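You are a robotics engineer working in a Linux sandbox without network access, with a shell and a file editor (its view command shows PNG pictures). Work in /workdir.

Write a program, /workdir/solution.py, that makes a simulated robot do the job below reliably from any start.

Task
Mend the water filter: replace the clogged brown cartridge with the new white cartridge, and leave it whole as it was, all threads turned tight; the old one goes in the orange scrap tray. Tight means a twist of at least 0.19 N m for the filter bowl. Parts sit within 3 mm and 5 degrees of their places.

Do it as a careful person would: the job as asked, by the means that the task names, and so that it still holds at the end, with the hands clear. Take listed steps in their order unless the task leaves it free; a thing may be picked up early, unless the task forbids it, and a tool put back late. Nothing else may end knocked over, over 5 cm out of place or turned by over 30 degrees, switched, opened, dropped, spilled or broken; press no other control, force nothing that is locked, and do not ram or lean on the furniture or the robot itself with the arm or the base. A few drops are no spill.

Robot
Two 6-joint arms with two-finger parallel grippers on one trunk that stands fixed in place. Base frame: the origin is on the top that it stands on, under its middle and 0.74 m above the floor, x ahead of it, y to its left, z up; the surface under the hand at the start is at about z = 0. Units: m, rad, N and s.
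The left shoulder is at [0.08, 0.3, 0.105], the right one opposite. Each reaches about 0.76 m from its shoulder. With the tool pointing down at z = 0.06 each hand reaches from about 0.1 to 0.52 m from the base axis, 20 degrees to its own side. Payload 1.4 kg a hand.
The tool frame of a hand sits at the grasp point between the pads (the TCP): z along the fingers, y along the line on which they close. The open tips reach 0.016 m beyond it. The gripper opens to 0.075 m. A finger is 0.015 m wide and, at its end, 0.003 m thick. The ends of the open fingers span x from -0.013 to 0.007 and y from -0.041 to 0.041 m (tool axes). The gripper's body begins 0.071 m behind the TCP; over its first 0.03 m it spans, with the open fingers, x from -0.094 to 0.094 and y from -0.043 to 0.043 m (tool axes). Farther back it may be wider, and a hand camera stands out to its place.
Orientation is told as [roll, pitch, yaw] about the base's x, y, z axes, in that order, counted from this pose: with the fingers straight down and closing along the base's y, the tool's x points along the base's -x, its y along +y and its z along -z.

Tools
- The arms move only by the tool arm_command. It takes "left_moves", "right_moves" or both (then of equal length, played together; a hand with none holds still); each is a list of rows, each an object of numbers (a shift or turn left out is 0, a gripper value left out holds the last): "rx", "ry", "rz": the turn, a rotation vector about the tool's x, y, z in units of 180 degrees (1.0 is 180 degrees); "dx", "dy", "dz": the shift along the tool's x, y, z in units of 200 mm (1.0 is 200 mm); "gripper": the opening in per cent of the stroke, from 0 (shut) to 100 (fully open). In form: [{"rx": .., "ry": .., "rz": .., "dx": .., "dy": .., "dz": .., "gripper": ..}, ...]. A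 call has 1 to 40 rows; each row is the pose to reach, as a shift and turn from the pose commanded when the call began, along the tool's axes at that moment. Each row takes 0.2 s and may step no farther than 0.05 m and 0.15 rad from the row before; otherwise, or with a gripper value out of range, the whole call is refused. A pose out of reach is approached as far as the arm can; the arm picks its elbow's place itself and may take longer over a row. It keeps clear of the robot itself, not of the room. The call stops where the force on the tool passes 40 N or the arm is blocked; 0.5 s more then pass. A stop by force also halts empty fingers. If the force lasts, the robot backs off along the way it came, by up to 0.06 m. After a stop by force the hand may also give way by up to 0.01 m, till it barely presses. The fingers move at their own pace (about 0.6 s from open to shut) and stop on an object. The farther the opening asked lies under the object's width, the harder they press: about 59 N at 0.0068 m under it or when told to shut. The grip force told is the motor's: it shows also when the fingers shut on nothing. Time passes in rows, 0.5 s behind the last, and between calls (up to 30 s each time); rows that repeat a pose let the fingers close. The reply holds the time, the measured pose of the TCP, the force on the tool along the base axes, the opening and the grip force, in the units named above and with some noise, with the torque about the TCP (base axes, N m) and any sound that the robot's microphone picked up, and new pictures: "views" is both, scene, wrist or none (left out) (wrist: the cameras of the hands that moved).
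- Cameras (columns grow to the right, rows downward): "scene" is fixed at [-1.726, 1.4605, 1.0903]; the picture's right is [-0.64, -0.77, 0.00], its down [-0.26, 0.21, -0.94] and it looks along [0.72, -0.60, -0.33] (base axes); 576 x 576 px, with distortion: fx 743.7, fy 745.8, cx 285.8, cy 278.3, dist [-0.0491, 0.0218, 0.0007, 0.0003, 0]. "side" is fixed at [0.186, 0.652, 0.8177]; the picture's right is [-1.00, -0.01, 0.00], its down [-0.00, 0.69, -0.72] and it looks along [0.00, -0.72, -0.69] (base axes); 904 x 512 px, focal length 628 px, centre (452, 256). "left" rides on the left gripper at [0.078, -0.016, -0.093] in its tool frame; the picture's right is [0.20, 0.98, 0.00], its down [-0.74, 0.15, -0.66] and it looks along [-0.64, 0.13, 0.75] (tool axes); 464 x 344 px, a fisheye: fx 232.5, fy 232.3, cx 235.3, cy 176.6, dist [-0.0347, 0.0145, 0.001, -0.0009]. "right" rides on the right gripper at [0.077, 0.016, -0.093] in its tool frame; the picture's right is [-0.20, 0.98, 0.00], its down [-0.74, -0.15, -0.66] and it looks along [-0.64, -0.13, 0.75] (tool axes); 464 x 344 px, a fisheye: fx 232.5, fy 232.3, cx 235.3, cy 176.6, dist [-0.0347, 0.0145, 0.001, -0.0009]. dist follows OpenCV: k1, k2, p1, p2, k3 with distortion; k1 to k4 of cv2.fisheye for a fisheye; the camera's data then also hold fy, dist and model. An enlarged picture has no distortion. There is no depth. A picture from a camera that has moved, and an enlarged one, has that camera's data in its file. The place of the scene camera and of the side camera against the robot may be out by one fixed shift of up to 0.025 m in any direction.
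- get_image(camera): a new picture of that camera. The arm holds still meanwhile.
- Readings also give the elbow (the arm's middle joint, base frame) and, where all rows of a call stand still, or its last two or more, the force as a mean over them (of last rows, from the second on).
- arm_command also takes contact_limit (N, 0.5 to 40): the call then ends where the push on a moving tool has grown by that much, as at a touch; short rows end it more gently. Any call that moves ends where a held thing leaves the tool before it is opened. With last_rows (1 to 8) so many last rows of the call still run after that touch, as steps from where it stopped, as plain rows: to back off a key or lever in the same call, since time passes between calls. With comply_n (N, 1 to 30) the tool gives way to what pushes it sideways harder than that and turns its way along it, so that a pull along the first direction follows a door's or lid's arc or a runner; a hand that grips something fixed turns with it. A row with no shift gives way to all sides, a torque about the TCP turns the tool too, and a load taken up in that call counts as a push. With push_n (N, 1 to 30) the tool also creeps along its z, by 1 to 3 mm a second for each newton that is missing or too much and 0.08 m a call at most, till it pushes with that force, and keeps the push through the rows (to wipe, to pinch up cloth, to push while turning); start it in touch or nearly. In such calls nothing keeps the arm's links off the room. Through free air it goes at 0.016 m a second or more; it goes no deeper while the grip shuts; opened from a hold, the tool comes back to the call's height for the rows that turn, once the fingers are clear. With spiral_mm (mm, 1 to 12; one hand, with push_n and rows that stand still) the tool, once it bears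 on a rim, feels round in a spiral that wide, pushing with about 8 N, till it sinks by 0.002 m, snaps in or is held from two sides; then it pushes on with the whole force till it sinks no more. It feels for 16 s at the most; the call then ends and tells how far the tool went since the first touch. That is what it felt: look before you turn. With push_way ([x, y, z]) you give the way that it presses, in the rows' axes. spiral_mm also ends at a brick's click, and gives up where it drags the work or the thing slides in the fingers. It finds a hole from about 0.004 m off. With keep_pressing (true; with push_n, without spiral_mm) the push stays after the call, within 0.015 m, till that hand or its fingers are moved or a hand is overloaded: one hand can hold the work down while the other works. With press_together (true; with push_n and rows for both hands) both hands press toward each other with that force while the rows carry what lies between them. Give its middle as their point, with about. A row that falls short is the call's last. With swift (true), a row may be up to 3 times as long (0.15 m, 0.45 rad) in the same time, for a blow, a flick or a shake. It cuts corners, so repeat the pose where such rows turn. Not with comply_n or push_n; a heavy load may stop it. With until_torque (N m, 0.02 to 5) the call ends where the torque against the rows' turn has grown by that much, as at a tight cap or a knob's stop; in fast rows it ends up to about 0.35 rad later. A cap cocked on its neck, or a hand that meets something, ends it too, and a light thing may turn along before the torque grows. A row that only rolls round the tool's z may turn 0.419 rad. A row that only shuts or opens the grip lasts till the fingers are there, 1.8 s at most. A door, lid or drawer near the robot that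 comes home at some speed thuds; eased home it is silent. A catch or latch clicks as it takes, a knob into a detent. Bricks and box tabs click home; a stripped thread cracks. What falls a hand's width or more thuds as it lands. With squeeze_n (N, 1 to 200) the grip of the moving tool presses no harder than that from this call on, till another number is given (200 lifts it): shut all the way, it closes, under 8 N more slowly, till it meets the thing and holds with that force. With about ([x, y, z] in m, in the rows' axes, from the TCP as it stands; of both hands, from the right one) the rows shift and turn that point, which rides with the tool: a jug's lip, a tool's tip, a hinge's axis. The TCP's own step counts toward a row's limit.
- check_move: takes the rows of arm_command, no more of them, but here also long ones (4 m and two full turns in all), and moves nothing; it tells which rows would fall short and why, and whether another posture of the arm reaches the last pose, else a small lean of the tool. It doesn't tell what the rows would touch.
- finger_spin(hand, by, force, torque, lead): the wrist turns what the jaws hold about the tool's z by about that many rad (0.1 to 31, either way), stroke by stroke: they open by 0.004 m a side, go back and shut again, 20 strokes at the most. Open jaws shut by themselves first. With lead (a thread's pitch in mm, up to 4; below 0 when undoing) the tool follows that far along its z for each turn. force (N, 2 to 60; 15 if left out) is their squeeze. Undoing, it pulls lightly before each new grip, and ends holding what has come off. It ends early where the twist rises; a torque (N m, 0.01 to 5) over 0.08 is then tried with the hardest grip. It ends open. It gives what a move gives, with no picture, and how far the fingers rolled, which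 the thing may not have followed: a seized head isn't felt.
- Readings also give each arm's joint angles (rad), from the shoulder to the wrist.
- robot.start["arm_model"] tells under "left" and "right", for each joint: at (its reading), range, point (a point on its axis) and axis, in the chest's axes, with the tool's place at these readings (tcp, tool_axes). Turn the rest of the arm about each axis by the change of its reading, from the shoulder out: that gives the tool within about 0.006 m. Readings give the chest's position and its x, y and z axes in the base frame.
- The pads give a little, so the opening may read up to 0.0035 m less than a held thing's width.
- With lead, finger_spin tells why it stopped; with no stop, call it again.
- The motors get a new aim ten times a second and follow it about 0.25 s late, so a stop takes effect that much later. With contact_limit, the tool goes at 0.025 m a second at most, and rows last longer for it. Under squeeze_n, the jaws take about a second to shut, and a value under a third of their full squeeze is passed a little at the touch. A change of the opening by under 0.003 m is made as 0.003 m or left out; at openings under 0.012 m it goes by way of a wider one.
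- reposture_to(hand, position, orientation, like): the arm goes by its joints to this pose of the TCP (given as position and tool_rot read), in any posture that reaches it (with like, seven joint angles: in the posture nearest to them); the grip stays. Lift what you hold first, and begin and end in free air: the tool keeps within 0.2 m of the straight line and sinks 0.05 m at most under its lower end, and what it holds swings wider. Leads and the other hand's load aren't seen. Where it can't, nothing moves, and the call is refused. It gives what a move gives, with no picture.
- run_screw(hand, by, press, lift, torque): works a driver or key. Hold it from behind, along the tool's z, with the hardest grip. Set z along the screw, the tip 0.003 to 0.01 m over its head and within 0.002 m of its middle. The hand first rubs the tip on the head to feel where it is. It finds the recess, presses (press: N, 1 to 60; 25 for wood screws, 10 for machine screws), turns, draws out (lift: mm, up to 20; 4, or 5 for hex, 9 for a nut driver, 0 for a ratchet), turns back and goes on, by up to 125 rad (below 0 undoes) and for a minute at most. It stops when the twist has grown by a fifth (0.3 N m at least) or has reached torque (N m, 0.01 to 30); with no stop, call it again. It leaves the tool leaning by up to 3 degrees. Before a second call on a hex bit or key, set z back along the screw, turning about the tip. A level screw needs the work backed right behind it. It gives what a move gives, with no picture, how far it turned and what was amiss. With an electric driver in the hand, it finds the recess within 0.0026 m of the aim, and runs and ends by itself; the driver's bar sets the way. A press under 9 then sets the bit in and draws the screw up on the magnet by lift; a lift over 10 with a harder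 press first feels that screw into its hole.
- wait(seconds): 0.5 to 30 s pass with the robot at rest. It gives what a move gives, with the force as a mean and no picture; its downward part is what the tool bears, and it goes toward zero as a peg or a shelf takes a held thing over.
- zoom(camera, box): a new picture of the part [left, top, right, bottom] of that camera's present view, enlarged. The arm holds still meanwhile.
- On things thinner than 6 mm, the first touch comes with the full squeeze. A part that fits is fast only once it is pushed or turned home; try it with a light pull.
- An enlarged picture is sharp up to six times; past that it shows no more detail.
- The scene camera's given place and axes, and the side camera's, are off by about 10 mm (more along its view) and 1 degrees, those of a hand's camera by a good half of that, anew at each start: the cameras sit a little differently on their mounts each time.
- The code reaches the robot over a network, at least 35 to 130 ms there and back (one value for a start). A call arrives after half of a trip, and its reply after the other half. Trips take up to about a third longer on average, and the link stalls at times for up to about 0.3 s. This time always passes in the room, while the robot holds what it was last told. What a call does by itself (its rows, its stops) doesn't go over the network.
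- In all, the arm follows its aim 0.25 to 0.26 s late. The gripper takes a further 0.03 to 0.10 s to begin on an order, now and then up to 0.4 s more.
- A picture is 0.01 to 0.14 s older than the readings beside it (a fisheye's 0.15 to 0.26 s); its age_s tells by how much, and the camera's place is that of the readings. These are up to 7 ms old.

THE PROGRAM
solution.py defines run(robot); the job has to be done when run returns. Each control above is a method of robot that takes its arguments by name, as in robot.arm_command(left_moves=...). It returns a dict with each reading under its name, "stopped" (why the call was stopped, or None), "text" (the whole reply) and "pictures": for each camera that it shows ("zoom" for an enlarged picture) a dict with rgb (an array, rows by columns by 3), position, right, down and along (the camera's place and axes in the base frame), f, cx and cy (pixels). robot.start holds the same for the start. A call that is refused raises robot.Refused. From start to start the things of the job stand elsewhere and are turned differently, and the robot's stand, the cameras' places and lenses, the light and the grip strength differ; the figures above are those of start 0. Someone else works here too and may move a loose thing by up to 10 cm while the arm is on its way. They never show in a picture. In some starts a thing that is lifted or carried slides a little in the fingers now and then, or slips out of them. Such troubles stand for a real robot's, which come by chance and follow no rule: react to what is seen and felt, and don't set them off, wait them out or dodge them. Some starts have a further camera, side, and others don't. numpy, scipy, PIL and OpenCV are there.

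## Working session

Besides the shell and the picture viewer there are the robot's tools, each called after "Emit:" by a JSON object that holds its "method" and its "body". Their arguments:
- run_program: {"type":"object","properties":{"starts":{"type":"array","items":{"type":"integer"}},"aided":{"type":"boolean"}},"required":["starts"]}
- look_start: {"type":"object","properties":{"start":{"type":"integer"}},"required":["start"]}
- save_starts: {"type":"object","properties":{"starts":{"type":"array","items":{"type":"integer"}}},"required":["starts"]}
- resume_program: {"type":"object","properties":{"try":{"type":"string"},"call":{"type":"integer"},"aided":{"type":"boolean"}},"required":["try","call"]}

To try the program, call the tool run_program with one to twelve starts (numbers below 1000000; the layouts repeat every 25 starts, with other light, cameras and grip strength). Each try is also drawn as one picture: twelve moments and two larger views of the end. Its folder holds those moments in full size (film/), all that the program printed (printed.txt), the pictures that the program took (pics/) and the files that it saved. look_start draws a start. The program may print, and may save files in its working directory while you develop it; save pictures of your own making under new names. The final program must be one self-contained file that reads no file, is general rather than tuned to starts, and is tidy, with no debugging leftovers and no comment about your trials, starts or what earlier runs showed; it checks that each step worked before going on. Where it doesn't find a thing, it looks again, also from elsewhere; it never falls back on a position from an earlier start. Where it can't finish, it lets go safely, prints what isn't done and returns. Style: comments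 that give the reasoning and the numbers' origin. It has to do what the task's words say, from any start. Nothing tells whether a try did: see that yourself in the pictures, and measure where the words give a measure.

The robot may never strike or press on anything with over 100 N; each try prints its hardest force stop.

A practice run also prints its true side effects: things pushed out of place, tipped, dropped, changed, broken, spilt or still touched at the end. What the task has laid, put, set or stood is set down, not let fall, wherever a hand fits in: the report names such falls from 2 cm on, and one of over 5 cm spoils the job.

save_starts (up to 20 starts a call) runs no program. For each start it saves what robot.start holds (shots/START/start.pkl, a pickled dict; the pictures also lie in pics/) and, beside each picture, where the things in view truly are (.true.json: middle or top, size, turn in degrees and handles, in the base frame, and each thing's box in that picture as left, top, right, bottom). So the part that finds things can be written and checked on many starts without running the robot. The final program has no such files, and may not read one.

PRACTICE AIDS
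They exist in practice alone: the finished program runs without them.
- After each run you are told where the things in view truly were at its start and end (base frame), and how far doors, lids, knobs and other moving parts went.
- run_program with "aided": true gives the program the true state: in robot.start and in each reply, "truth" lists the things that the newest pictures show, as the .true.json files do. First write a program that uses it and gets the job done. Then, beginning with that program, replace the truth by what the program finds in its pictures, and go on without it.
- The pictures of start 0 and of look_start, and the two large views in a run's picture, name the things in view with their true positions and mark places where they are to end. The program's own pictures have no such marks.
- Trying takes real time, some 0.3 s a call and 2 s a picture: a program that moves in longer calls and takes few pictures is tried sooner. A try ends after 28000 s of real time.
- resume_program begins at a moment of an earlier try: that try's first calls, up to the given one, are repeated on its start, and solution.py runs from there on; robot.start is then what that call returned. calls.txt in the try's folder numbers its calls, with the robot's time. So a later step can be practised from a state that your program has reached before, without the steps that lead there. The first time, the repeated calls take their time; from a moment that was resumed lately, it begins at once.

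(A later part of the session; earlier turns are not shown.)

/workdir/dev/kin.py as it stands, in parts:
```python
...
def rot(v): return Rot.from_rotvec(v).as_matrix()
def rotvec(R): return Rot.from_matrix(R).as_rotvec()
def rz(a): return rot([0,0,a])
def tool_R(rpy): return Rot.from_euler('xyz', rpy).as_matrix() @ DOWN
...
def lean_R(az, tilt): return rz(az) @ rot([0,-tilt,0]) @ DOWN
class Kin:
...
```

Emit:
{"method": "run_program", "body": {"starts": [0]}}

```text
start 0: the program ran to its end; ended at 34 s after 47 calls; force stops 0; side effects: none; picture: runs/004_start0/film.png
truly, at the start (base frame, m): white cartridge middle [0.204, -0.325, 0.016], turned 175.0 degrees; mesh screen middle [0.165, -0.17, 0.076], turned -90.0 degrees; resin cartridge middle [0.165, -0.17, 0.093], turned -90.0 degrees; mesh screen middle [0.165, -0.17, 0.111], turned -90.0 degrees; carbon cartridge middle [0.165, -0.17, 0.128], turned -90.0 degrees; top strainer middle [0.165, -0.17, 0.146], turned -90.0 degrees; filter bowl middle [0.165, -0.17, 0.107], turned -90.0 degrees; clogged brown cartridge middle [0.165, -0.17, 0.058], turned -90.0 degrees; orange scrap tray top [0.141, -0.47, 0.004], turned -70.0 degrees; filter leaflet middle [0.425, -0.291, 0.133], turned -81.0 degrees; orange scrap tray middle [0.141, -0.47, 0.014], turned -70.0 degrees
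truly, at the end (base frame, m): white cartridge middle [0.204, -0.325, 0.016], turned 175.0 degrees; mesh screen middle [0.165, -0.17, 0.076], turned -90.0 degrees; resin cartridge middle [0.165, -0.17, 0.093], turned -90.0 degrees; mesh screen middle [0.165, -0.17, 0.111], turned -90.0 degrees; carbon cartridge middle [0.165, -0.17, 0.128], turned -90.0 degrees; top strainer middle [0.165, -0.17, 0.146], turned -90.0 degrees; filter bowl middle [0.165, -0.17, 0.107], turned -90.0 degrees; clogged brown cartridge middle [0.165, -0.17, 0.058], turned -90.0 degrees; orange scrap tray top [0.141, -0.47, 0.004], turned -70.0 degrees; filter leaflet middle [0.425, -0.291, 0.133], turned -81.0 degrees; orange scrap tray middle [0.141, -0.47, 0.014], turned -70.0 degrees
 None [[0.299, 0.3007, 0.129], [-0.009, -0.005, 0.0], [-3.0, 1.3, -2.2], [0.0, -0.02, -0.04], 0.0749, [-0.007, 0.035, 0.0, 1.773, 1.328, 1.562, -0.007]]
22.4 None [[0.2991, 0.2986, 0.1291], [-0.009, -0.005, 0.0], [-4.1, 0.7, -1.3], [0.03, 0.0, -0.05], 0.0749, [0.0, 0.037, 0.0, 1.772, 1.328, 1.562, 0.0]]
23.2 None [[0.299, 0.2955, 0.1291], [-0.009, -0.005, -0.001], [0.5, 1.2, 1.4], [-0.02, 0.01, -0.03], 0.0749, [0.01, 0.035, 0.0, 1.772, 1.328, 1.562, 0.009]]
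dz
24.0 None [[0.299, 0.2958, 0.1285], [-0.009, -0.005, 0.0], [-0.2, 0.6, 1.6], [-0.02, 0.06, -0.06], 0.0749, [0.01, 0.037, 0.0, 1.775, 1.325, 1.562, 0.01]]
24.8 None [[0.2985, 0.2956, 0.1255], [-0.009, -0.004, 0.0], [2.1, 0.0, 0.7], [-0.01, 0.03, -0.06], 0.0749, [0.01, 0.035, 0.0, 1.787, 1.316, 1.562, 0.01]]
25.6 None [[0.2988, 0.2961, 0.1234], [-0.009, -0.004, 0.002], [0.7, 0.4, 1.9], [-0.02, 0.03, -0.03], 0.0749, [0.009, 0.037, 0.0, 1.794, 1.307, 1.562, 0.01]]
26.3 None [[0.2986, 0.2961, 0.1219], [-0.009, -0.004, 0.002], [-0.4, 0.7, 1.6], [0.03, 0.05, -0.01], 0.0749, [0.009, 0.037, 0.0, 1.801, 1.3, 1.562, 0.01]]
27.1 None [[0.2986, 0.2965, 0.1202], [-0.009, -0.005, 0.003], [-0.3, -0.1, 2.1], [0.03, 0.02, -0.04], 0.0749, [0.007, 0.037, 0.0, 1.808, 1.293, 1.562, 0.01]]
27.9 None [[0.2984, 0.2959, 0.1179], [-0.009, -0.003, 0.002], [0.5, -0.1, 1.8], [0.0, 0.05, -0.02], 0.0749, [0.009, 0.037, 0.0, 1.817, 1.285, 1.562, 0.01]]
28.7 None [[0.2993, 0.2964, 0.1187], [-0.009, -0.007, 0.004], [-3.2, 0.8, -1.5], [0.0, 0.01, -0.04], 0.0749, [0.007, 0.037, 0.0, 1.813, 1.285, 1.562, 0.01]]
29.5 None [[0.3008, 0.2962, 0.1203], [-0.009, -0.014, 0.002], [-2.3, 0.2, -2.1], [0.01, -0.03, -0.02], 0.0749, [0.009, 0.037, 0.0, 1.806, 1.286, 1.562, 0.01]]
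30.3 None [[0.3006, 0.296, 0.1215], [-0.009, -0.012, 0.002], [-1.6, 0.1, -1.5], [-0.01, -0.06, -0.02], 0.0749, [0.009, 0.035, 0.0, 1.801, 1.292, 1.562, 0.01]]
31.1 None [[0.3014, 0.296, 0.1237], [-0.009, -0.014, 0.002], [-2.1, 0.1, -1.9], [-0.02, -0.05, -0.03], 0.0749, [0.009, 0.037, 0.0, 1.791, 1.3, 1.562, 0.01]]
31.8 None [[0.3006, 0.2959, 0.1251], [-0.009, -0.012, 0.002], [-2.0, 0.5, -2.7], [0.02, -0.05, -0.04], 0.0749, [0.01, 0.037, 0.0, 1.787, 1.307, 1.562, 0.01]]
32.6 None [[0.3008, 0.2956, 0.1276], [-0.009, -0.012, 0.0], [-0.2, -0.1, -2.4], [0.02, -0.05, -0.06], 0.0749, [0.01, 0.037, 0.0, 1.777, 1.316, 1.562, 0.01]]
33.8 None [[0.3005, 0.2959, 0.1281], [-0.009, -0.014, 0.002], [3.2, -0.6, 1.1], [0.0, -0.03, -0.01], 0.0, [0.009, 0.033, 0.0, 1.777, 1.316, 1.562, 0.01]]
```

```bash
cd /workdir; cut -c1-900 runs/004_start0/printed.txt | head -52; cat > dev/mont.py <<'E'
import sys
from PIL import Image,ImageDraw
out,cols,w=sys.argv[1],int(sys.argv[2]),int(sys.argv[3]); fs=sys.argv[4:]
ims=[Image.open(f).convert('RGB') for f in fs]
ims=[im.resize((w,int(im.size[1]*w/im.size[0])),Image.LANCZOS) for im in ims]
rows=[ims[i:i+cols] for i in range(0,len(ims),cols)]
W=Image.new('RGB',(w*cols,sum(max(i.size[1] for i in r) for r in rows)))
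y=0;n=0
for r in rows:
    for i,im in enumerate(r):
        ImageDraw.Draw(im).text((3,3),'/'.join(fs[n].split('/')[-3::2]),fill='red'); n+=1
        W.paste(im,(i*w,y))
    y+=max(i.size[1] for i in r)
W.save(out)
E
python3 dev/mont.py pics/m.png 2 760 runs/004_start0/pics/*zoom.png; file runs/004_start0/pics/*.png
```

```text
1.90 times; it has an f, cx and cy of its own {'position': array([0.3217, 0.2805, 0.2226]), 'right': array([-0.2106,  0.9775, -0.0097]), 'down': array([0.7317, 0.1642, 0.6615]), 'along': array([ 0.6482,  0.1322, -0.7499]), 'f': 441.2, 'cx': 232.5, 'cy': 271.5, 'age_s': 0.233, 'rgb': (464, 464, 3)}
{'stopped': None, 'text': 'left hand would fall short: row 1 (row 1: joint 4 at its end (1 is at the shoulder); short by 0.074 m and 0.0 rad; no clear posture reaches the last pose from here; it does with the tool turned by [0.0, -0.262, 0.0] rad about the base axes)', 'left hand would fall short': 'row 1 (row 1: joint 4 at its end (1 is at the shoulder); short by 0.074 m and 0.0 rad; no clear posture reaches the last pose from here; it does with the tool turned by [0.0, -0.262, 0.0] rad about the base axes)', 'pictures': {}}
{'stopped': None, 'text': 'every row is in reach', 'every row is in reach': '', 'pictures': {}}
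t: 2.1
left_position: [0.2976, 0.2958, 0.1289]
left_tool_rot: [-0.009, 0.005, 0.003]
left_ft_force: [2.2, 0.9, 1.5]
left_torque: [0.03, 0.02, -0.02]
left_finger_gap: 0.0749
left_gripper_force: 0.0
left_joint angles: [0.009, 0.04, 0.0, 1.77, 1.337, 1.562, 0.014]
left_elbow: [0.091, 0.3, 0.369]
right_position: [0.3084, -0.2978, 0.1302]
right_tool_rot: [0.007, -0.006, 0.009]
right_ft_force: [0.6, 0.3, 0.4]
right_torque: [-0.01, -0.02, -0.02]
right_finger_gap: 0.0749
right_gripper_force: 0.0
right_joint angles: [0.005, 0.072, 0.0, 1.73, 1.333, 1.564, -0.003]
right_elbow: [0.099, -0.3001, 0.3678]
left joints allow a turn about the tool's z of: [2.094, -2.094]
chest position: [-0.0001, 0.0, 0.1051]
chest axes: [[1.0, 0.0, 0.0], [0.0, 1.0, 0.0], [0.0, 0.0, 1.0]]
dict_keys(['stopped', 'text', 't', 'left_position', 'left_tool_rot', 'left_ft_force', 'left_torque', 'left_finger_gap', 'left_gripper_force', 'left_joint angles', 'left_elbow', 'right_position', 'right_tool_rot', 'right_ft_force', 'right_torque', 'right_finger_gap', 'right_gripper_force', 'right_joint angles', 'right_elbow', "left joints allow a turn about the tool's z of", 'chest position', 'chest axes', 'pictures'])
3.2 None [[0.2981, 0.2962, 0.1286], [-0.009, 0.0, 0.005], [3.6, 1.1, 1.6], [0.02, 0.01, -0.03], 0.0749, [0.009, 0.037, 0.0, 1.773, 1.33, 1.562, 0.014]]
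4.2 None [[0.2981, 0.2962, 0.1286], [-0.009, 0.0, 0.005], [3.1, -0.4, 1.4], [-0.03, 0.02, 0.02], 0.0749, [0.009, 0.037, 0.0, 1.773, 1.33, 1.562, 0.014]]
dx
5.0 None [[0.297, 0.2963, 0.1285], [-0.009, 0.0, 0.005], [2.3, 1.2, 0.8], [0.0, 0.04, -0.01], 0.0749, [0.009, 0.031, 0.0, 1.778, 1.33, 1.562, 0.014]]
5.8 None [[0.2944, 0.2956, 0.1283], [-0.009, 0.0, 0.004], [2.6, 1.2, 1.6], [0.01, 0.02, -0.04], 0.0749, [0.01, 0.024, 0.0, 1.787, 1.33, 1.562, 0.014]]
6.6 None [[0.2931, 0.2959, 0.1285], [-0.009, 0.0, 0.004], [3.9, 0.3, 1.9], [0.02, 0.07, -0.02], 0.0749, [0.009, 0.019, 0.0, 1.792, 1.33, 1.562, 0.014]]
7.4 None [[0.2906, 0.2961, 0.1286], [-0.009, -0.002, 0.004], [2.5, 0.3, 1.1], [0.0, 0.03, -0.02], 0.0749, [0.009, 0.009, 0.0, 1.803, 1.33, 1.562, 0.014]]
8.2 None [[0.2891, 0.2957, 0.1286], [-0.009, -0.002, 0.004], [2.5, 1.3, 1.6], [-0.01, 0.03, 0.01], 0.0749, [0.01, 0.002, 0.0, 1.81, 1.33, 1.562, 0.014]]
9.0 None [[0.2875, 0.2956, 0.1286], [-0.009, 0.0, 0.004], [3.6, -0.2, 1.7], [0.03, 0.04, -0.03], 0.0749, [0.01, -0.003, 0.0, 1.815, 1.33, 1.562, 0.014]]
9.8 None [[0.2876, 0.2954, 0.1285], [-0.009, 0.0, 0.004], [-1.1, 1.1, -1.0], [0.01, 0.05, -0.01], 0.0749, [0.01, -0.002, 0.0, 1.815, 1.328, 1.562, 0.014]]
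10.6 None [[0.2895, 0.2961, 0.1285], [-0.009, -0.002, 0.005], [-3.0, 0.0, -1.6], [0.01, 0.03, 0.01], 0.0749, [0.009, 0.003, 0.0, 1.808, 1.328, 1.562, 0.014]]
11.3 None [[0.2922, 0.2958, 0.1289], [-0.009, -0.003, 0.004], [-3.4, 0.2, -0.7], [0.02, 0.04, 0.03], 0.0749, [0.009, 0.012, 0.0, 1.798, 1.328, 1.562, 0.014]]
12.1 None [[0.2937, 0.2958, 0.1287], [-0.009, -0.003, 0.004], [-2.9, 0.3, -2.0], [-0.02, 0.03, -0.01], 0.0749, [0.01, 0.017, 0.0, 1.792, 1.328, 1.562, 0.014]]
12.9 None [[0.2963, 0.296, 0.1289], [-0.009, -0.003, 0.005], [-2.9, -0.8, -1.5], [0.03, 0.02, -0.02], 0.0749, [0.009, 0.028, 0.0, 1.782, 1.328, 1.562, 0.014]]
13.7 None [[0.2983, 0.296, 0.129], [-0.009, -0.005, 0.004], [-3.1, 0.6, -1.5], [0.02, 0.03, -0.02], 0.0749, [0.009, 0.033, 0.0, 1.775, 1.328, 1.562, 0.014]]
dy
14.5 None [[0.2984, 0.2971, 0.129], [-0.008, -0.005, 0.009], [-2.6, -0.6, -0.9], [0.0, 0.03, 0.01], 0.0749, [0.005, 0.033, 0.0, 1.775, 1.328, 1.562, 0.012]]
15.3 None [[0.2989, 0.2987, 0.1289], [-0.009, -0.005, 0.014], [-1.9, -0.2, -1.2], [0.0, 0.02, 0.1], 0.0749, [-0.003, 0.035, 0.0, 1.773, 1.328, 1.562, 0.012]]
16.1 None [[0.2989, 0.3013, 0.1291], [-0.009, -0.005, 0.016], [-2.4, -0.7, -2.5], [-0.02, 0.04, 0.0], 0.0749, [-0.01, 0.035, 0.0, 1.772, 1.328, 1.562, 0.003]]
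16.9 None [[0.2986, 0.3028, 0.1293], [-0.009, -0.005, 0.014], [0.9, -0.4, 1.9], [-0.02, 0.03, 0.04], 0.0749, [-0.017, 0.035, 0.0, 1.773, 1.328, 1.562, -0.002]]
17.7 None [[0.2985, 0.3051, 0.1289], [-0.007, -0.005, 0.016], [-0.1, 0.2, 1.4], [0.0, 0.01, 0.05], 0.0749, [-0.024, 0.035, 0.0, 1.773, 1.328, 1.564, -0.01]]
18.4 None [[0.2987, 0.3074, 0.129], [-0.007, -0.005, 0.016], [-1.3, -1.0, -1.4], [-0.02, 0.02, 0.07], 0.0749, [-0.033, 0.035, 0.0, 1.773, 1.328, 1.564, -0.017]]
19.2 None [[0.2987, 0.3065, 0.129], [-0.007, -0.005, 0.011], [-2.9, -0.5, -2.3], [0.02, 0.01, 0.0], 0.0749, [-0.028, 0.035, 0.0, 1.773, 1.328, 1.564, -0.017]]
20.0 None [[0.2985, 0.3045, 0.1288], [-0.007, -0.005, 0.004], [1.2, -0.2, 1.4], [-0.03, 0.04, -0.03], 0.0749, [-0.021, 0.035, 0.0, 1.773, 1.328, 1.562, -0.017]]
20.8 None [[0.2985, 0.3028, 0.1292], [-0.009, -0.005, 0.0], [-0.7, 0.7, -0.7], [0.05, 0.04, -0.05], 0.0749, [-0.014, 0.035, 0.0, 1.773, 1.328, 1.562, -0.016]]
21.6 None [[0.299, 0.3007, 0.129], [-0.009, -0.005, 0.0], [-3.0, 1.3, -2.2], [0.0, -0.02, -0.04], 0.0749, [-0.007, 0.035, 0.0, 1.773, 1.328, 1.562, -0.007]]
22.4 None [[0.2991, 0.2986, 0.1291], [-0.009, -0.005, 0.0], [-4.1, 0.7, -1.3], [0.03, 0.0, -0.05], 0.0749, [0.0, 0.037, 0.0, 1.772, 1.328, 1.562, 0.0]]
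23.2 None [[0.299, 0.2955, 0.1291], [-0.009, -0.005, -0.001], [0.5, 1.2, 1.4], [-0.02, 0.01, -0.03], 0.0749, [0.01, 0.035, 0.0, 1.772, 1.328, 1.562, 0.009]]bash: file: command not found
```

View /workdir/pics/m.png

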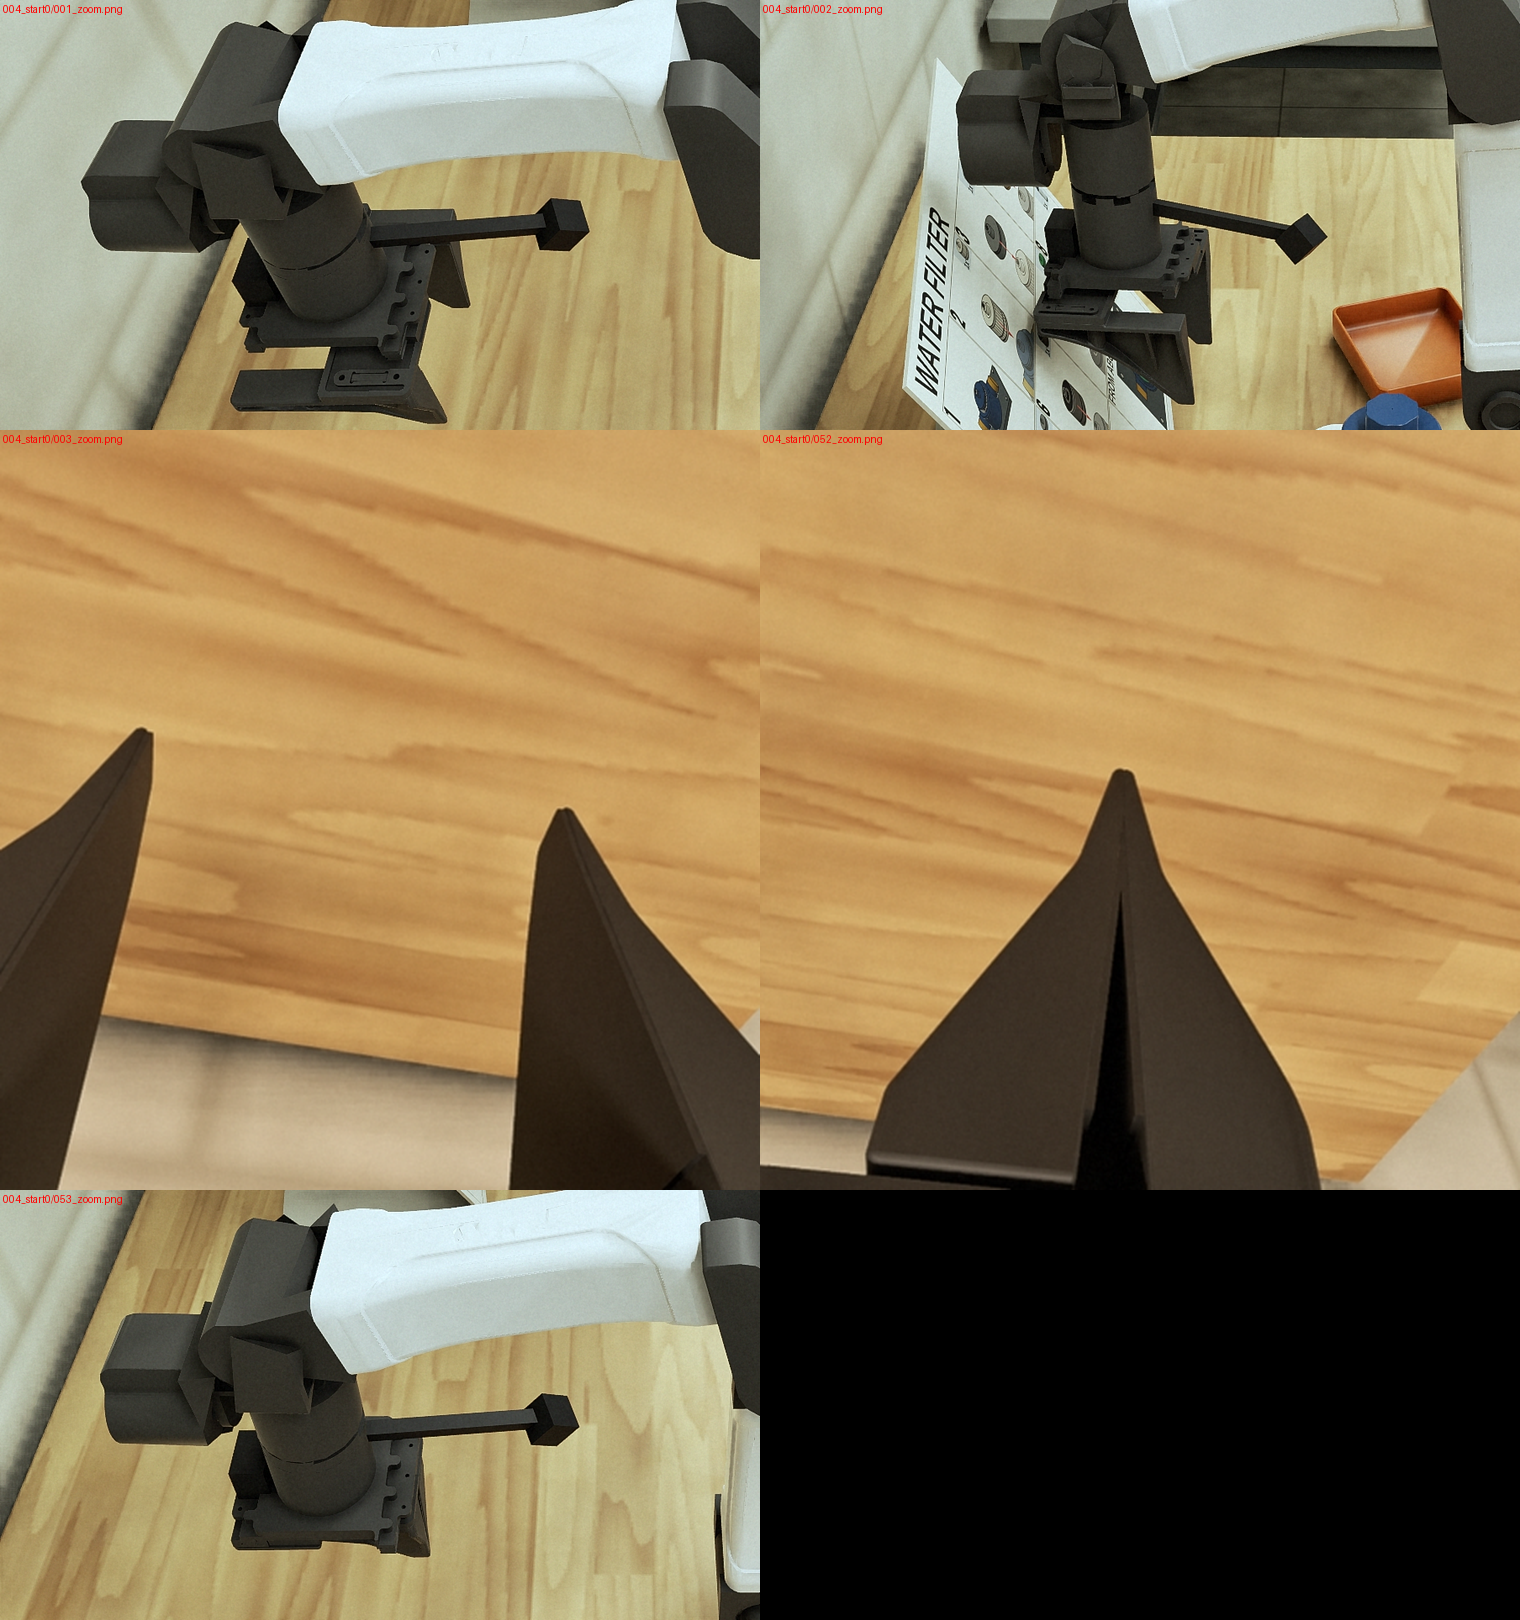

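```bash
cd /workdir; cat > dev/mot.py <<'E'
np.set_printoptions(precision=4,suppress=True,linewidth=200)
import pickle
LOG=[]
class Arm:
    def __init__(s, robot, hand):
        s.robot=robot; s.hand=hand; s.kin=Kin(robot.start,hand) if 'arm_model' in robot.start else None
        s.take(robot.start); s.cp,s.cR=s.p.copy(),s.R.copy()
    def take(s,r):
        h=s.hand; s.r=r
        s.p=np.array(r[h+'_position']); s.R=tool_R(r[h+'_tool_rot']); s.F=np.array(r[h+'_ft_force']); s.T=np.array(r[h+'_torque'])
        s.gap=r[h+'_finger_gap']; s.q=np.array(r[h+'_joint angles'])[[0,1,3,4,5,6]]; s.gf=r[h+'_gripper_force']
    def show(s,tag=''):
        print(tag,'t',s.r['t'],'p',s.p,'cmd-p',((s.cp-s.p)*1000).round(1),'cmd-R',np.degrees(rotvec(s.cR@s.R.T)).round(1),'F',s.F,'T',s.T,'gap',s.gap,s.gf,s.r['stopped'] or '',*[l for l in s.r['text'].split('\n') if not l.startswith(('t:','left','right','chest'))])
    def rows(s,poses,grip=None,**kw):
        for i in range(0,len(poses),40):
            rows=[]
            for p,R in poses[i:i+40]:
                d=s.cR.T@(p-s.cp)/0.2; w=rotvec(s.cR.T@R)/np.pi
                row=dict(zip(('dx','dy','dz','rx','ry','rz'),map(float,np.r_[d,w])))
                if grip is not None: row['gripper']=float(grip)
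                rows.append(row)
            r=s.robot.arm_command(**{s.hand+'_moves':rows},**kw); s.take(r)
            if r['stopped']:
                s.cp,s.cR=s.p.copy(),s.R.copy(); return r
            s.cp,s.cR=p.copy(),R.copy()
        return r
    def line(s,p,R=None,step=0.025,turn=0.1,**kw):
        p=np.array(p,float); R=s.cR if R is None else R
        w=rotvec(R@s.cR.T); n=max(1,int(np.ceil(max(np.linalg.norm(p-s.cp)/step,np.linalg.norm(w)/turn))))
        return s.rows([(s.cp+(p-s.cp)*k/n,rot(w*k/n)@s.cR) for k in range(1,n+1)],**kw)
    def settle(s,p,R,n=3):
        for _ in range(n):
            e=p-s.p; w=rotvec(R@s.R.T)
            if np.linalg.norm(e)<0.0006 and np.linalg.norm(w)<0.006: break
            s.line(s.cp+0.8*e,rot(0.8*w)@s.cR)
    def grip(s,g,**kw): return s.rows([(s.cp,s.cR)],grip=g,**kw)
    def az(s,p): return np.arctan2(p[1]-s.kin.base[1],p[0]-s.kin.base[0])
    def pic(s,tag='',box=None):
        r=s.robot.get_image(camera=s.hand) if box is None else s.robot.zoom(camera=s.hand,box=box)
        P=r['pictures'][s.hand if box is None else 'zoom']
        LOG.append(dict(tag=tag,pic=P,p=s.p,R=s.R,q=s.q,gap=s.gap,hand=s.hand,truth=r.get('truth')))
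        return P
def things(r):
    T={}
    for t in sorted([t for t in r['truth'] if 'centre' in t],key=lambda t:t['centre'][2]):
        T[t['name']+('2' if t['name'] in T else '')]=t
    return T
def zoom_at(robot,cam,x,rad,tag=''):
    p=robot.start['pictures'][cam]
    d=np.array(x)-p['position']; z=d@p['along']; a=np.array([d@p['right'],d@p['down']])/z
    if 'dist' in p: r2=a@a; a=a*(1+p['dist'][0]*r2+p['dist'][1]*r2*r2)
    u,v=p['cx']+p['f']*a[0],p['cy']+p['f']*a[1]; r=rad*p['f']/z
    H,W=p['rgb'].shape[:2]
    r=robot.zoom(camera=cam,box=[int(max(0,u-r)),int(max(0,v-r)),int(min(W-1,u+r)),int(min(H-1,v+r))])
    LOG.append(dict(tag=tag,pic=r['pictures']['zoom'],cam=cam,truth=r.get('truth')))
    return r
def truth(robot,names=None,tag=''):
    T=things(robot.get_image(camera='scene'))
    print('  TRUTH',tag,'; '.join('%s %s yaw %s tilt %s'%(n,t['centre'],t['yaw'],t['tilt']) for n,t in T.items() if names is None or any(k in n for k in names)))
    return T
def dump(): pickle.dump(LOG,open('log.pkl','wb'))
E
cat > dev/e1.py <<'E'
def run(robot):
    T=things(robot.start); c=np.array(T['filter bowl']['centre']); c[2]=0
    for hand in ('right','left'):
        A=Arm(robot,hand); az=A.az(c); home=(A.p.copy(),A.R.copy())
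        u=np.array([np.cos(az),np.sin(az),0]); Z=np.array([0,0,1.])
        A.line([0.3,A.p[1],0.16],lean_R(0,0.3)); 
        A.line([0.3,A.p[1],0.25],lean_R(0,0.6))
        for tilt,back,z,dy in ((30,0.06,0.24,0),(20,0.06,0.2,0),(10,0.07,0.17,0),(20,0.08,0.12,0),(45,0.08,0.12,0),(60,0.07,0.12,0),(45,0.06,0.2,0),(45,0.05,0.21,35),(45,0.05,0.21,-35),(45,0.03,0.25,0),(40,0.03,0.30,0)):
            R=lean_R(az+np.radians(dy),np.radians(tilt)); p=c-back*(rz(np.radians(dy))@u)+z*Z
            A.line(p,R); A.settle(p,R); A.show(str((tilt,back,z,dy)))
            A.pic('full'); 
        A.line([0.3,home[0][1],0.25],lean_R(0,0.6))
    dump()
E
cat dev/kin.py dev/mot.py dev/e1.py > solution.py
```

```text
(no output)
```

Emit:
{"method": "run_program", "body": {"starts": [6], "aided": true}}

```text
start 6: the program ran to its end; ended at 116 s after 115 calls; force stops 0; side effects: none; picture: runs/005_start6/film.png
truly, at the start (base frame, m): white cartridge middle [0.07, -0.084, 0.016], turned 20.0 degrees; mesh screen middle [0.165, 0.03, 0.076], turned -90.0 degrees; resin cartridge middle [0.165, 0.03, 0.093], turned -90.0 degrees; mesh screen middle [0.165, 0.03, 0.111], turned -90.0 degrees; carbon cartridge middle [0.165, 0.03, 0.128], turned -90.0 degrees; top strainer middle [0.165, 0.03, 0.146], turned -90.0 degrees; filter bowl middle [0.165, 0.03, 0.107], turned -90.0 degrees; clogged brown cartridge middle [0.165, 0.03, 0.058], turned -90.0 degrees; orange scrap tray top [0.249, -0.182, 0.004], turned 90.0 degrees; orange scrap tray middle [0.249, -0.182, 0.014], turned 90.0 degrees; filter leaflet middle [0.503, -0.001, 0.133], turned -94.0 degrees
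truly, at the end (base frame, m): white cartridge middle [0.07, -0.084, 0.016], turned 20.0 degrees; mesh screen middle [0.165, 0.03, 0.076], turned -90.0 degrees; resin cartridge middle [0.165, 0.03, 0.093], turned -90.0 degrees; mesh screen middle [0.165, 0.03, 0.111], turned -90.0 degrees; carbon cartridge middle [0.165, 0.03, 0.128], turned -90.0 degrees; top strainer middle [0.165, 0.03, 0.146], turned -90.0 degrees; filter bowl middle [0.165, 0.03, 0.107], turned -90.0 degrees; clogged brown cartridge middle [0.165, 0.03, 0.058], turned -90.0 degrees; orange scrap tray top [0.249, -0.182, 0.004], turned 90.0 degrees; orange scrap tray middle [0.249, -0.182, 0.014], turned 90.0 degrees; filter leaflet middle [0.503, -0.001, 0.133], turned -94.0 degrees
0751 0.1 
(45, 0.06, 0.2, 0) t 31.9 p [ 0.1463 -0.0299  0.1987] cmd-p [0.7 1.9 0.3] cmd-R [ 0.7 -0.1 -0.4] F [-0.4  0.3  0. ] T [-0.05  0.04  0.04] gap 0.0751 0.0 
(45, 0.05, 0.21, 35) t 36.4 p [ 0.1767 -0.0195  0.2095] cmd-p [1.9 2.2 1.8] cmd-R [ 0.1 -0.1 -0.6] F [1.7 1.7 2.8] T [-0.02  0.01  0.04] gap 0.0751 0.0 
(45, 0.05, 0.21, -35) t 42.3 p [ 0.1251 -0.      0.2101] cmd-p [ 0.6 -1.9  0.4] cmd-R [-0.5 -0.4 -0.2] F [ 1.9 -3.2 -2.4] T [0.05 0.04 0.01] gap 0.0751 0.0 
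(45, 0.03, 0.25, 0) t 46.9 p [0.1547 0.0018 0.2495] cmd-p [-0.6 -1.6 -0.3] cmd-R [-0.6  0.2 -0.2] F [ 0.2  0.8 -0.9] T [0.07 0.   0.02] gap 0.0751 0.0 
(40, 0.03, 0.3, 0) t 50.7 p [ 0.1553 -0.002   0.2971] cmd-p [1.1 2.6 3.5] cmd-R [ 0.8 -0.2 -0.4] F [-0.6  0.4 -1.1] T [-0.03  0.03  0.02] gap 0.0751 0.1 
(30, 0.06, 0.24, 0) t 62.2 p [0.1433 0.0862 0.2399] cmd-p [-0.2 -3.3  1.7] cmd-R [-0.9 -0.  -0.5] F [-0.5  0.2 -1.5] T [ 0.07 -0.04  0.05] gap 0.0751 0.0 
(20, 0.06, 0.2, 0) t 65.7 p [0.1429 0.0869 0.1996] cmd-p [0.4 0.8 0.3] cmd-R [ 0.2 -0.3  0.5] F [-0.5  2.4 -2.2] T [-0.06  0.   -0.02] gap 0.0751 0.0 
(10, 0.07, 0.17, 0) t 69.4 p [0.1393 0.096  0.1699] cmd-p [1.7 0.5 0.6] cmd-R [ 0.1 -0.6  0.2] F [-1.6  3.2 -2. ] T [-0.07  0.05  0.03] gap 0.0751 0.1 
(20, 0.08, 0.12, 0) t 73.3 p [0.1371 0.1011 0.1203] cmd-p [0.1 2.  0.2] cmd-R [ 0.4 -0.1 -0.5] F [-0.6  2.1 -2.6] T [-0.04  0.02  0.03] gap 0.0751 0.0 
(45, 0.08, 0.12, 0) t 77.6 p [0.1358 0.1048 0.1202] cmd-p [ 1.2 -3.1  1.1] cmd-R [-5.5 -2.2 -0.9] F [0.3 0.1 2.5] T [0.16 0.08 0.01] gap 0.0751 0.1 
(60, 0.07, 0.12, 0) t 80.9 p [0.1358 0.1046 0.1201] cmd-p [ 13.1 -32.   -0.4] cmd-R [-51.5 -20.4  -0.7] F [ 0.4 -1.1  1.8] T [0.22 0.08 0.07] gap 0.0751 0.1 
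(45, 0.06, 0.2, 0) t 87.4 p [0.143  0.087  0.2162] cmd-p [-18.1  51.4  -6.5] cmd-R [-44.  -17.6  -0.3] F [ 1.  -1.2  1.7] T [-0.02  0.09  0.01] gap 0.0751 0.1 
(45, 0.05, 0.21, 35) t 93.8 p [0.1252 0.055  0.2217] cmd-p [-24.7  44.8  16.6] cmd-R [-36.1 -14.2   7.1] F [-0.3 -2.5  2. ] T [-0.02  0.02 -0.04] gap 0.0751 0.1 
(45, 0.05, 0.21, -35) t 100.9 p [0.1801 0.0755 0.2208] cmd-p [-19.3  48.   16.2] cmd-R [-33.1 -12.6  -1.9] F [ 0.8 -1.7  2.1] T [ 0.02 -0.05  0.05] gap 0.0751 0.1 
(45, 0.03, 0.25, 0) t 106.9 p [0.1539 0.0616 0.2614] cmd-p [-25.8  70.   14.8] cmd-R [-33.9 -13.   -1.6] F [-0.6 -1.2  1.7] T [0.06 0.   0.03] gap 0.0751 0.0 
(40, 0.03, 0.3, 0) t 112.1 p [0.1541 0.0566 0.305 ] cmd-p [-26.   65.8  33.9] cmd-R [-22.   -8.6  -1.2] F [ 0.7 -1.3  3.2] T [0.06 0.   0.04] gap 0.0751 0.1
```

```bash
cd /workdir; ls runs/005_start6; head -8 runs/005_start6/printed.txt; python3 dev/mont.py pics/m.png 4 464 $(ls runs/005_start6/pics/*_right.png | tail -n +2)  $(ls runs/005_start6/pics/*_left.png | tail -n +2 | head -5)
```

```text
calls.txt
film
film.png
log.pkl
pics
printed.txt
solution.py
(30, 0.06, 0.24, 0) t 8.7 p [ 0.1461 -0.0262  0.2402] cmd-p [ 0.8  2.2 -0.1] cmd-R [ 0.4 -0.  -0.2] F [ 0.7 -0.6 -0.7] T [-0.05  0.03  0.04] gap 0.0751 0.1 
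(20, 0.06, 0.2, 0) t 12.4 p [ 0.1465 -0.0268  0.2004] cmd-p [-1.8 -1.5 -0.6] cmd-R [-0.1  0.6 -0.2] F [-1.4 -2.  -2.7] T [ 0.02 -0.06  0.02] gap 0.0751 0.1 
(10, 0.07, 0.17, 0) t 15.9 p [ 0.1431 -0.0377  0.1695] cmd-p [-1.2 -0.2  0.5] cmd-R [0.2 0.2 0.2] F [-1.6 -2.6 -2.2] T [ 0.01 -0.02 -0.02] gap 0.0751 0.0 
(20, 0.08, 0.12, 0) t 19.8 p [ 0.1407 -0.0447  0.1195] cmd-p [ 0.8 -0.2  1.5] cmd-R [-0.2 -0.6  0. ] F [-0.4 -1.2 -2.3] T [-0.01  0.03 -0.06] gap 0.0751 0.1 
(45, 0.08, 0.12, 0) t 24.1 p [ 0.1417 -0.044   0.121 ] cmd-p [ 0.8 -1.4 -0.7] cmd-R [-0.5 -0.3 -0. ] F [-1.8 -0.3 -0.9] T [ 0.02  0.   -0.03] gap 0.0751 0.0 
(60, 0.07, 0.12, 0) t 27.8 p [ 0.1454 -0.0351  0.1226] cmd-p [-0.  -1.2 -0.8] cmd-R [-0.6 -0.1  0.2] F [-0.8 -1.6 -1.7] T [0.05 0.04 0.01] gap 0.0751 0.1 
(45, 0.06, 0.2, 0) t 31.9 p [ 0.1463 -0.0299  0.1987] cmd-p [0.7 1.9 0.3] cmd-R [ 0.7 -0.1 -0.4] F [-0.4  0.3  0. ] T [-0.05  0.04  0.04] gap 0.0751 0.0 
(45, 0.05, 0.21, 35) t 36.4 p [ 0.1767 -0.0195  0.2095] cmd-p [1.9 2.2 1.8] cmd-R [ 0.1 -0.1 -0.6] F [1.7 1.7 2.8] T [-0.02  0.01  0.04] gap 0.0751 0.0 
```

View /workdir/pics/m.png

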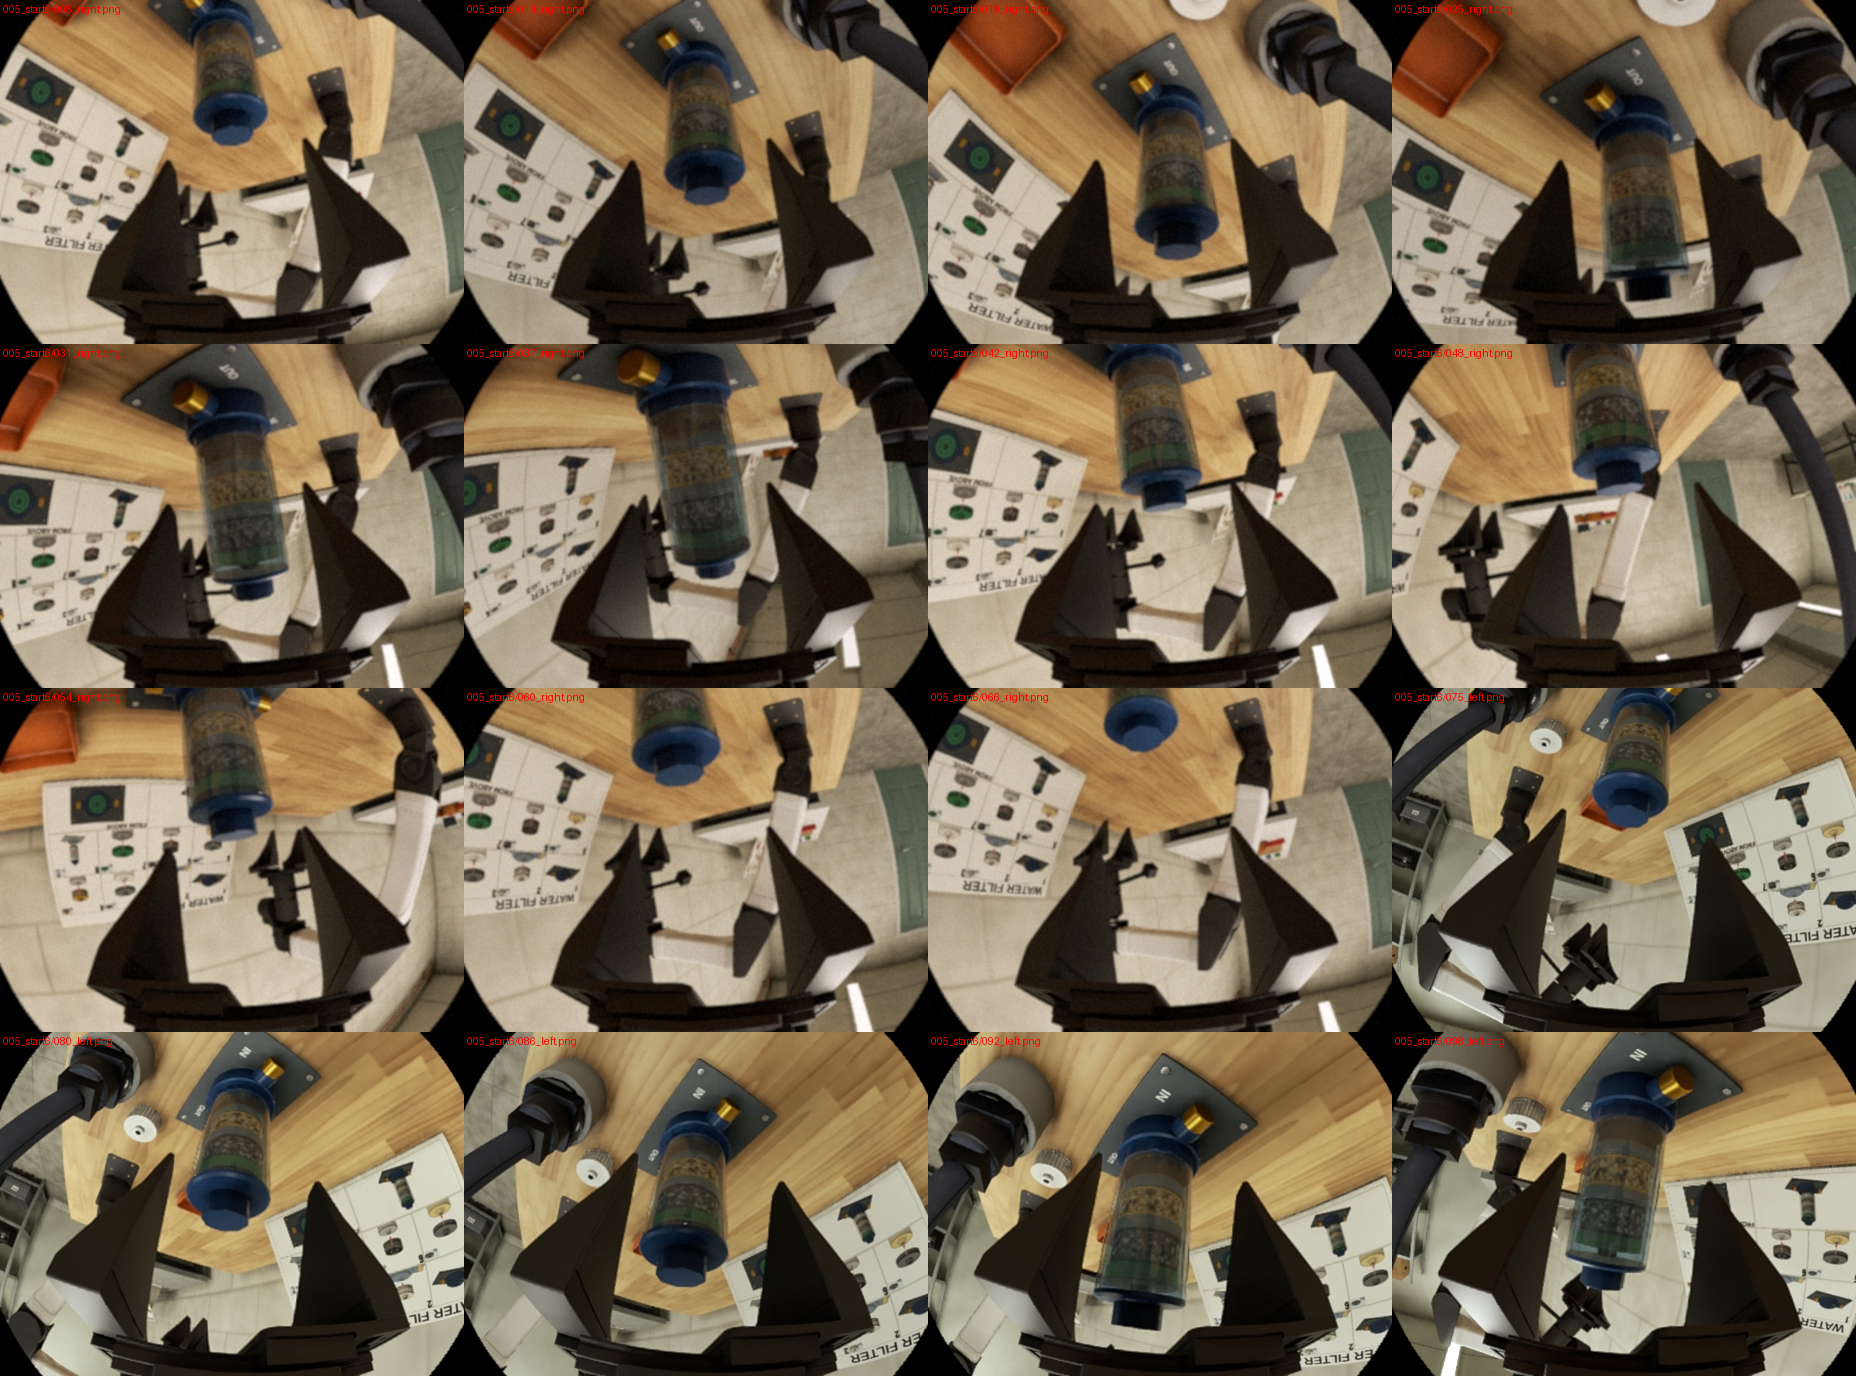

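```bash
cd /workdir; cat > dev/cam.py <<'E'
import numpy as np, cv2
class Cam:
    def __init__(s,pic):
        s.rgb=pic.get('rgb'); s.p=np.array(pic['position'],float)
        s.R=Rot.from_matrix(np.array([pic['right'],pic['down'],pic['along']],float).T).as_matrix()
        s.f=np.array([pic['f'],pic.get('fy',pic['f'])],float); s.c=np.array([pic['cx'],pic['cy']],float)
        s.model=pic.get('model'); s.k=np.array(pic['dist'],float) if s.model else None
    def local(s,X): return (np.asarray(X,float)-s.p)@s.R
    def pix(s,L):
        x,y,z=L[...,0],L[...,1],L[...,2]; k=s.k
        if s.model=='fisheye':
            r=np.hypot(x,y)+1e-12; t=np.arctan2(r,z); t2=np.minimum(t*t,2.5)
            g=t*(1+t2*(k[0]+t2*(k[1]+t2*(k[2]+t2*k[3]))))/r; a,b=x*g,y*g
        else:
            z=np.maximum(z,1e-3); a,b=x/z,y/z
            if s.model:
                r2=np.minimum(a*a+b*b,4); g=1+r2*(k[0]+r2*(k[1]+r2*k[4]))
                a,b=a*g+2*k[2]*a*b+k[3]*(r2+2*a*a), b*g+k[2]*(r2+2*b*b)+2*k[3]*a*b
        return np.stack([a,b],-1)*s.f+s.c
    def project(s,X): return s.pix(s.local(X))
    def rays(s,uv):
        m=((np.asarray(uv,float)-s.c)/s.f); sh=m.shape[:-1]; m=m.reshape(-1,2)
        if s.model=='fisheye':
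            d=np.hypot(*m.T)+1e-12; t=d.copy(); k=s.k
            for _ in range(8):
                t2=np.minimum(t*t,2.5); t=d/(1+t2*(k[0]+t2*(k[1]+t2*(k[2]+t2*k[3]))))
            L=np.c_[m*(np.sin(t)/d)[:,None],np.cos(t)]
        else:
            if s.model: m=cv2.undistortPoints(m[:,None],np.eye(3),s.k)[:,0]
            L=np.c_[m,np.ones(len(m))]; L/=np.linalg.norm(L,axis=1)[:,None]
        return (L@s.R.T).reshape(*sh,3)
E
cat > dev/lib.py <<'E'
import pickle,sys,glob,json
from PIL import Image
exec(open('/workdir/dev/kin.py').read()); exec(open('/workdir/dev/cam.py').read())
np.set_printoptions(precision=4,suppress=True,linewidth=200)
def circle(c,r,z,n=90):
    a=np.linspace(0,2*np.pi,n); return np.c_[c[0]+r*np.cos(a),c[1]+r*np.sin(a),np.full(n,z)]
def load(f):
    p=json.load(open(f.replace('.png','.json'))); p['rgb']=np.array(Image.open(f).convert('RGB')); return p
def draw(im,uv,col,k=1): cv2.polylines(im,[np.round(((uv+0.5)*k-0.5)*16).astype(np.int32)],False,col,1,cv2.LINE_AA,4)
def up(rgb,k): return np.ascontiguousarray(cv2.resize(rgb,None,fx=k,fy=k,interpolation=cv2.INTER_CUBIC))
def sheet(ims,cols,f):
    h=max(i.shape[0] for i in ims); w=max(i.shape[1] for i in ims); W=np.zeros((h*((len(ims)+cols-1)//cols),w*cols,3),np.uint8)
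    for n,i in enumerate(ims): W[n//cols*h:n//cols*h+i.shape[0],n%cols*w:n%cols*w+i.shape[1]]=i
    Image.fromarray(W).save(f)
E
cat > dev/t2.py <<'E'
exec(open('/workdir/dev/lib.py').read())
L=pickle.load(open('runs/005_start6/log.pkl','rb')); ims=[]
for e in [L[i] for i in (0,1,2,4,5,6,11,12,13,15)]:
    C=Cam(e['pic']); im=up(C.rgb,1.5)
    for r,z in ((0.034,0.16),(0.018,0.1795),(0.034,0.0345),(0.0275,0.072)): draw(im,C.project(circle((0.165,0.03),r,z)),(255,255,0),1.5)
    for sy in(-1,1): draw(im,C.project(e['p']+np.array([[0,sy*0.0375,0],[0,sy*0.0375,0.016]])@e['R'].T),(255,0,0),1.5)
    print(e['R'].T@(C.p-e['p']),(e['R'].T@C.R).T.ravel())
    ims.append(im[:450,160:530])
sheet(ims,5,'pics/m.png')
E
python3 dev/t2.py
```

```text
[ 0.0773  0.0173 -0.0924] [-0.2054  0.9787  0.0004 -0.7375 -0.1544 -0.6575 -0.6434 -0.1353  0.7535]
[ 0.077   0.0169 -0.0922] [-0.2051  0.9787  0.0003 -0.7377 -0.1544 -0.6572 -0.6432 -0.135   0.7537]
[ 0.077   0.017  -0.0927] [-0.2058  0.9786 -0.0001 -0.7373 -0.1551 -0.6576 -0.6435 -0.1353  0.7534]
[ 0.0776  0.0169 -0.0924] [-0.2041  0.9789  0.0002 -0.7374 -0.1537 -0.6577 -0.6438 -0.1344  0.7533]
[ 0.078   0.017  -0.0923] [-0.2044  0.9789  0.0012 -0.7372 -0.1531 -0.6581 -0.644  -0.1354  0.7529]
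[ 0.0774  0.0174 -0.0923] [-0.2046  0.9788  0.002  -0.7375 -0.1528 -0.6578 -0.6436 -0.1361  0.7532]
[ 0.0773 -0.0158 -0.0936] [ 0.1997  0.9799  0.0012 -0.7394  0.1515 -0.656  -0.6429  0.1301  0.7548]
[ 0.0775 -0.016  -0.0938] [ 0.1996  0.9799 -0.0003 -0.7394  0.1505 -0.6562 -0.643   0.1312  0.7546]
[ 0.0776 -0.016  -0.0942] [ 0.1997  0.9799 -0.0008 -0.7403  0.1503 -0.6553 -0.642   0.1315  0.7554]
[ 0.0774 -0.0159 -0.0938] [ 0.2002  0.9798  0.0009 -0.7399  0.1518 -0.6554 -0.6422  0.1305  0.7553]
```

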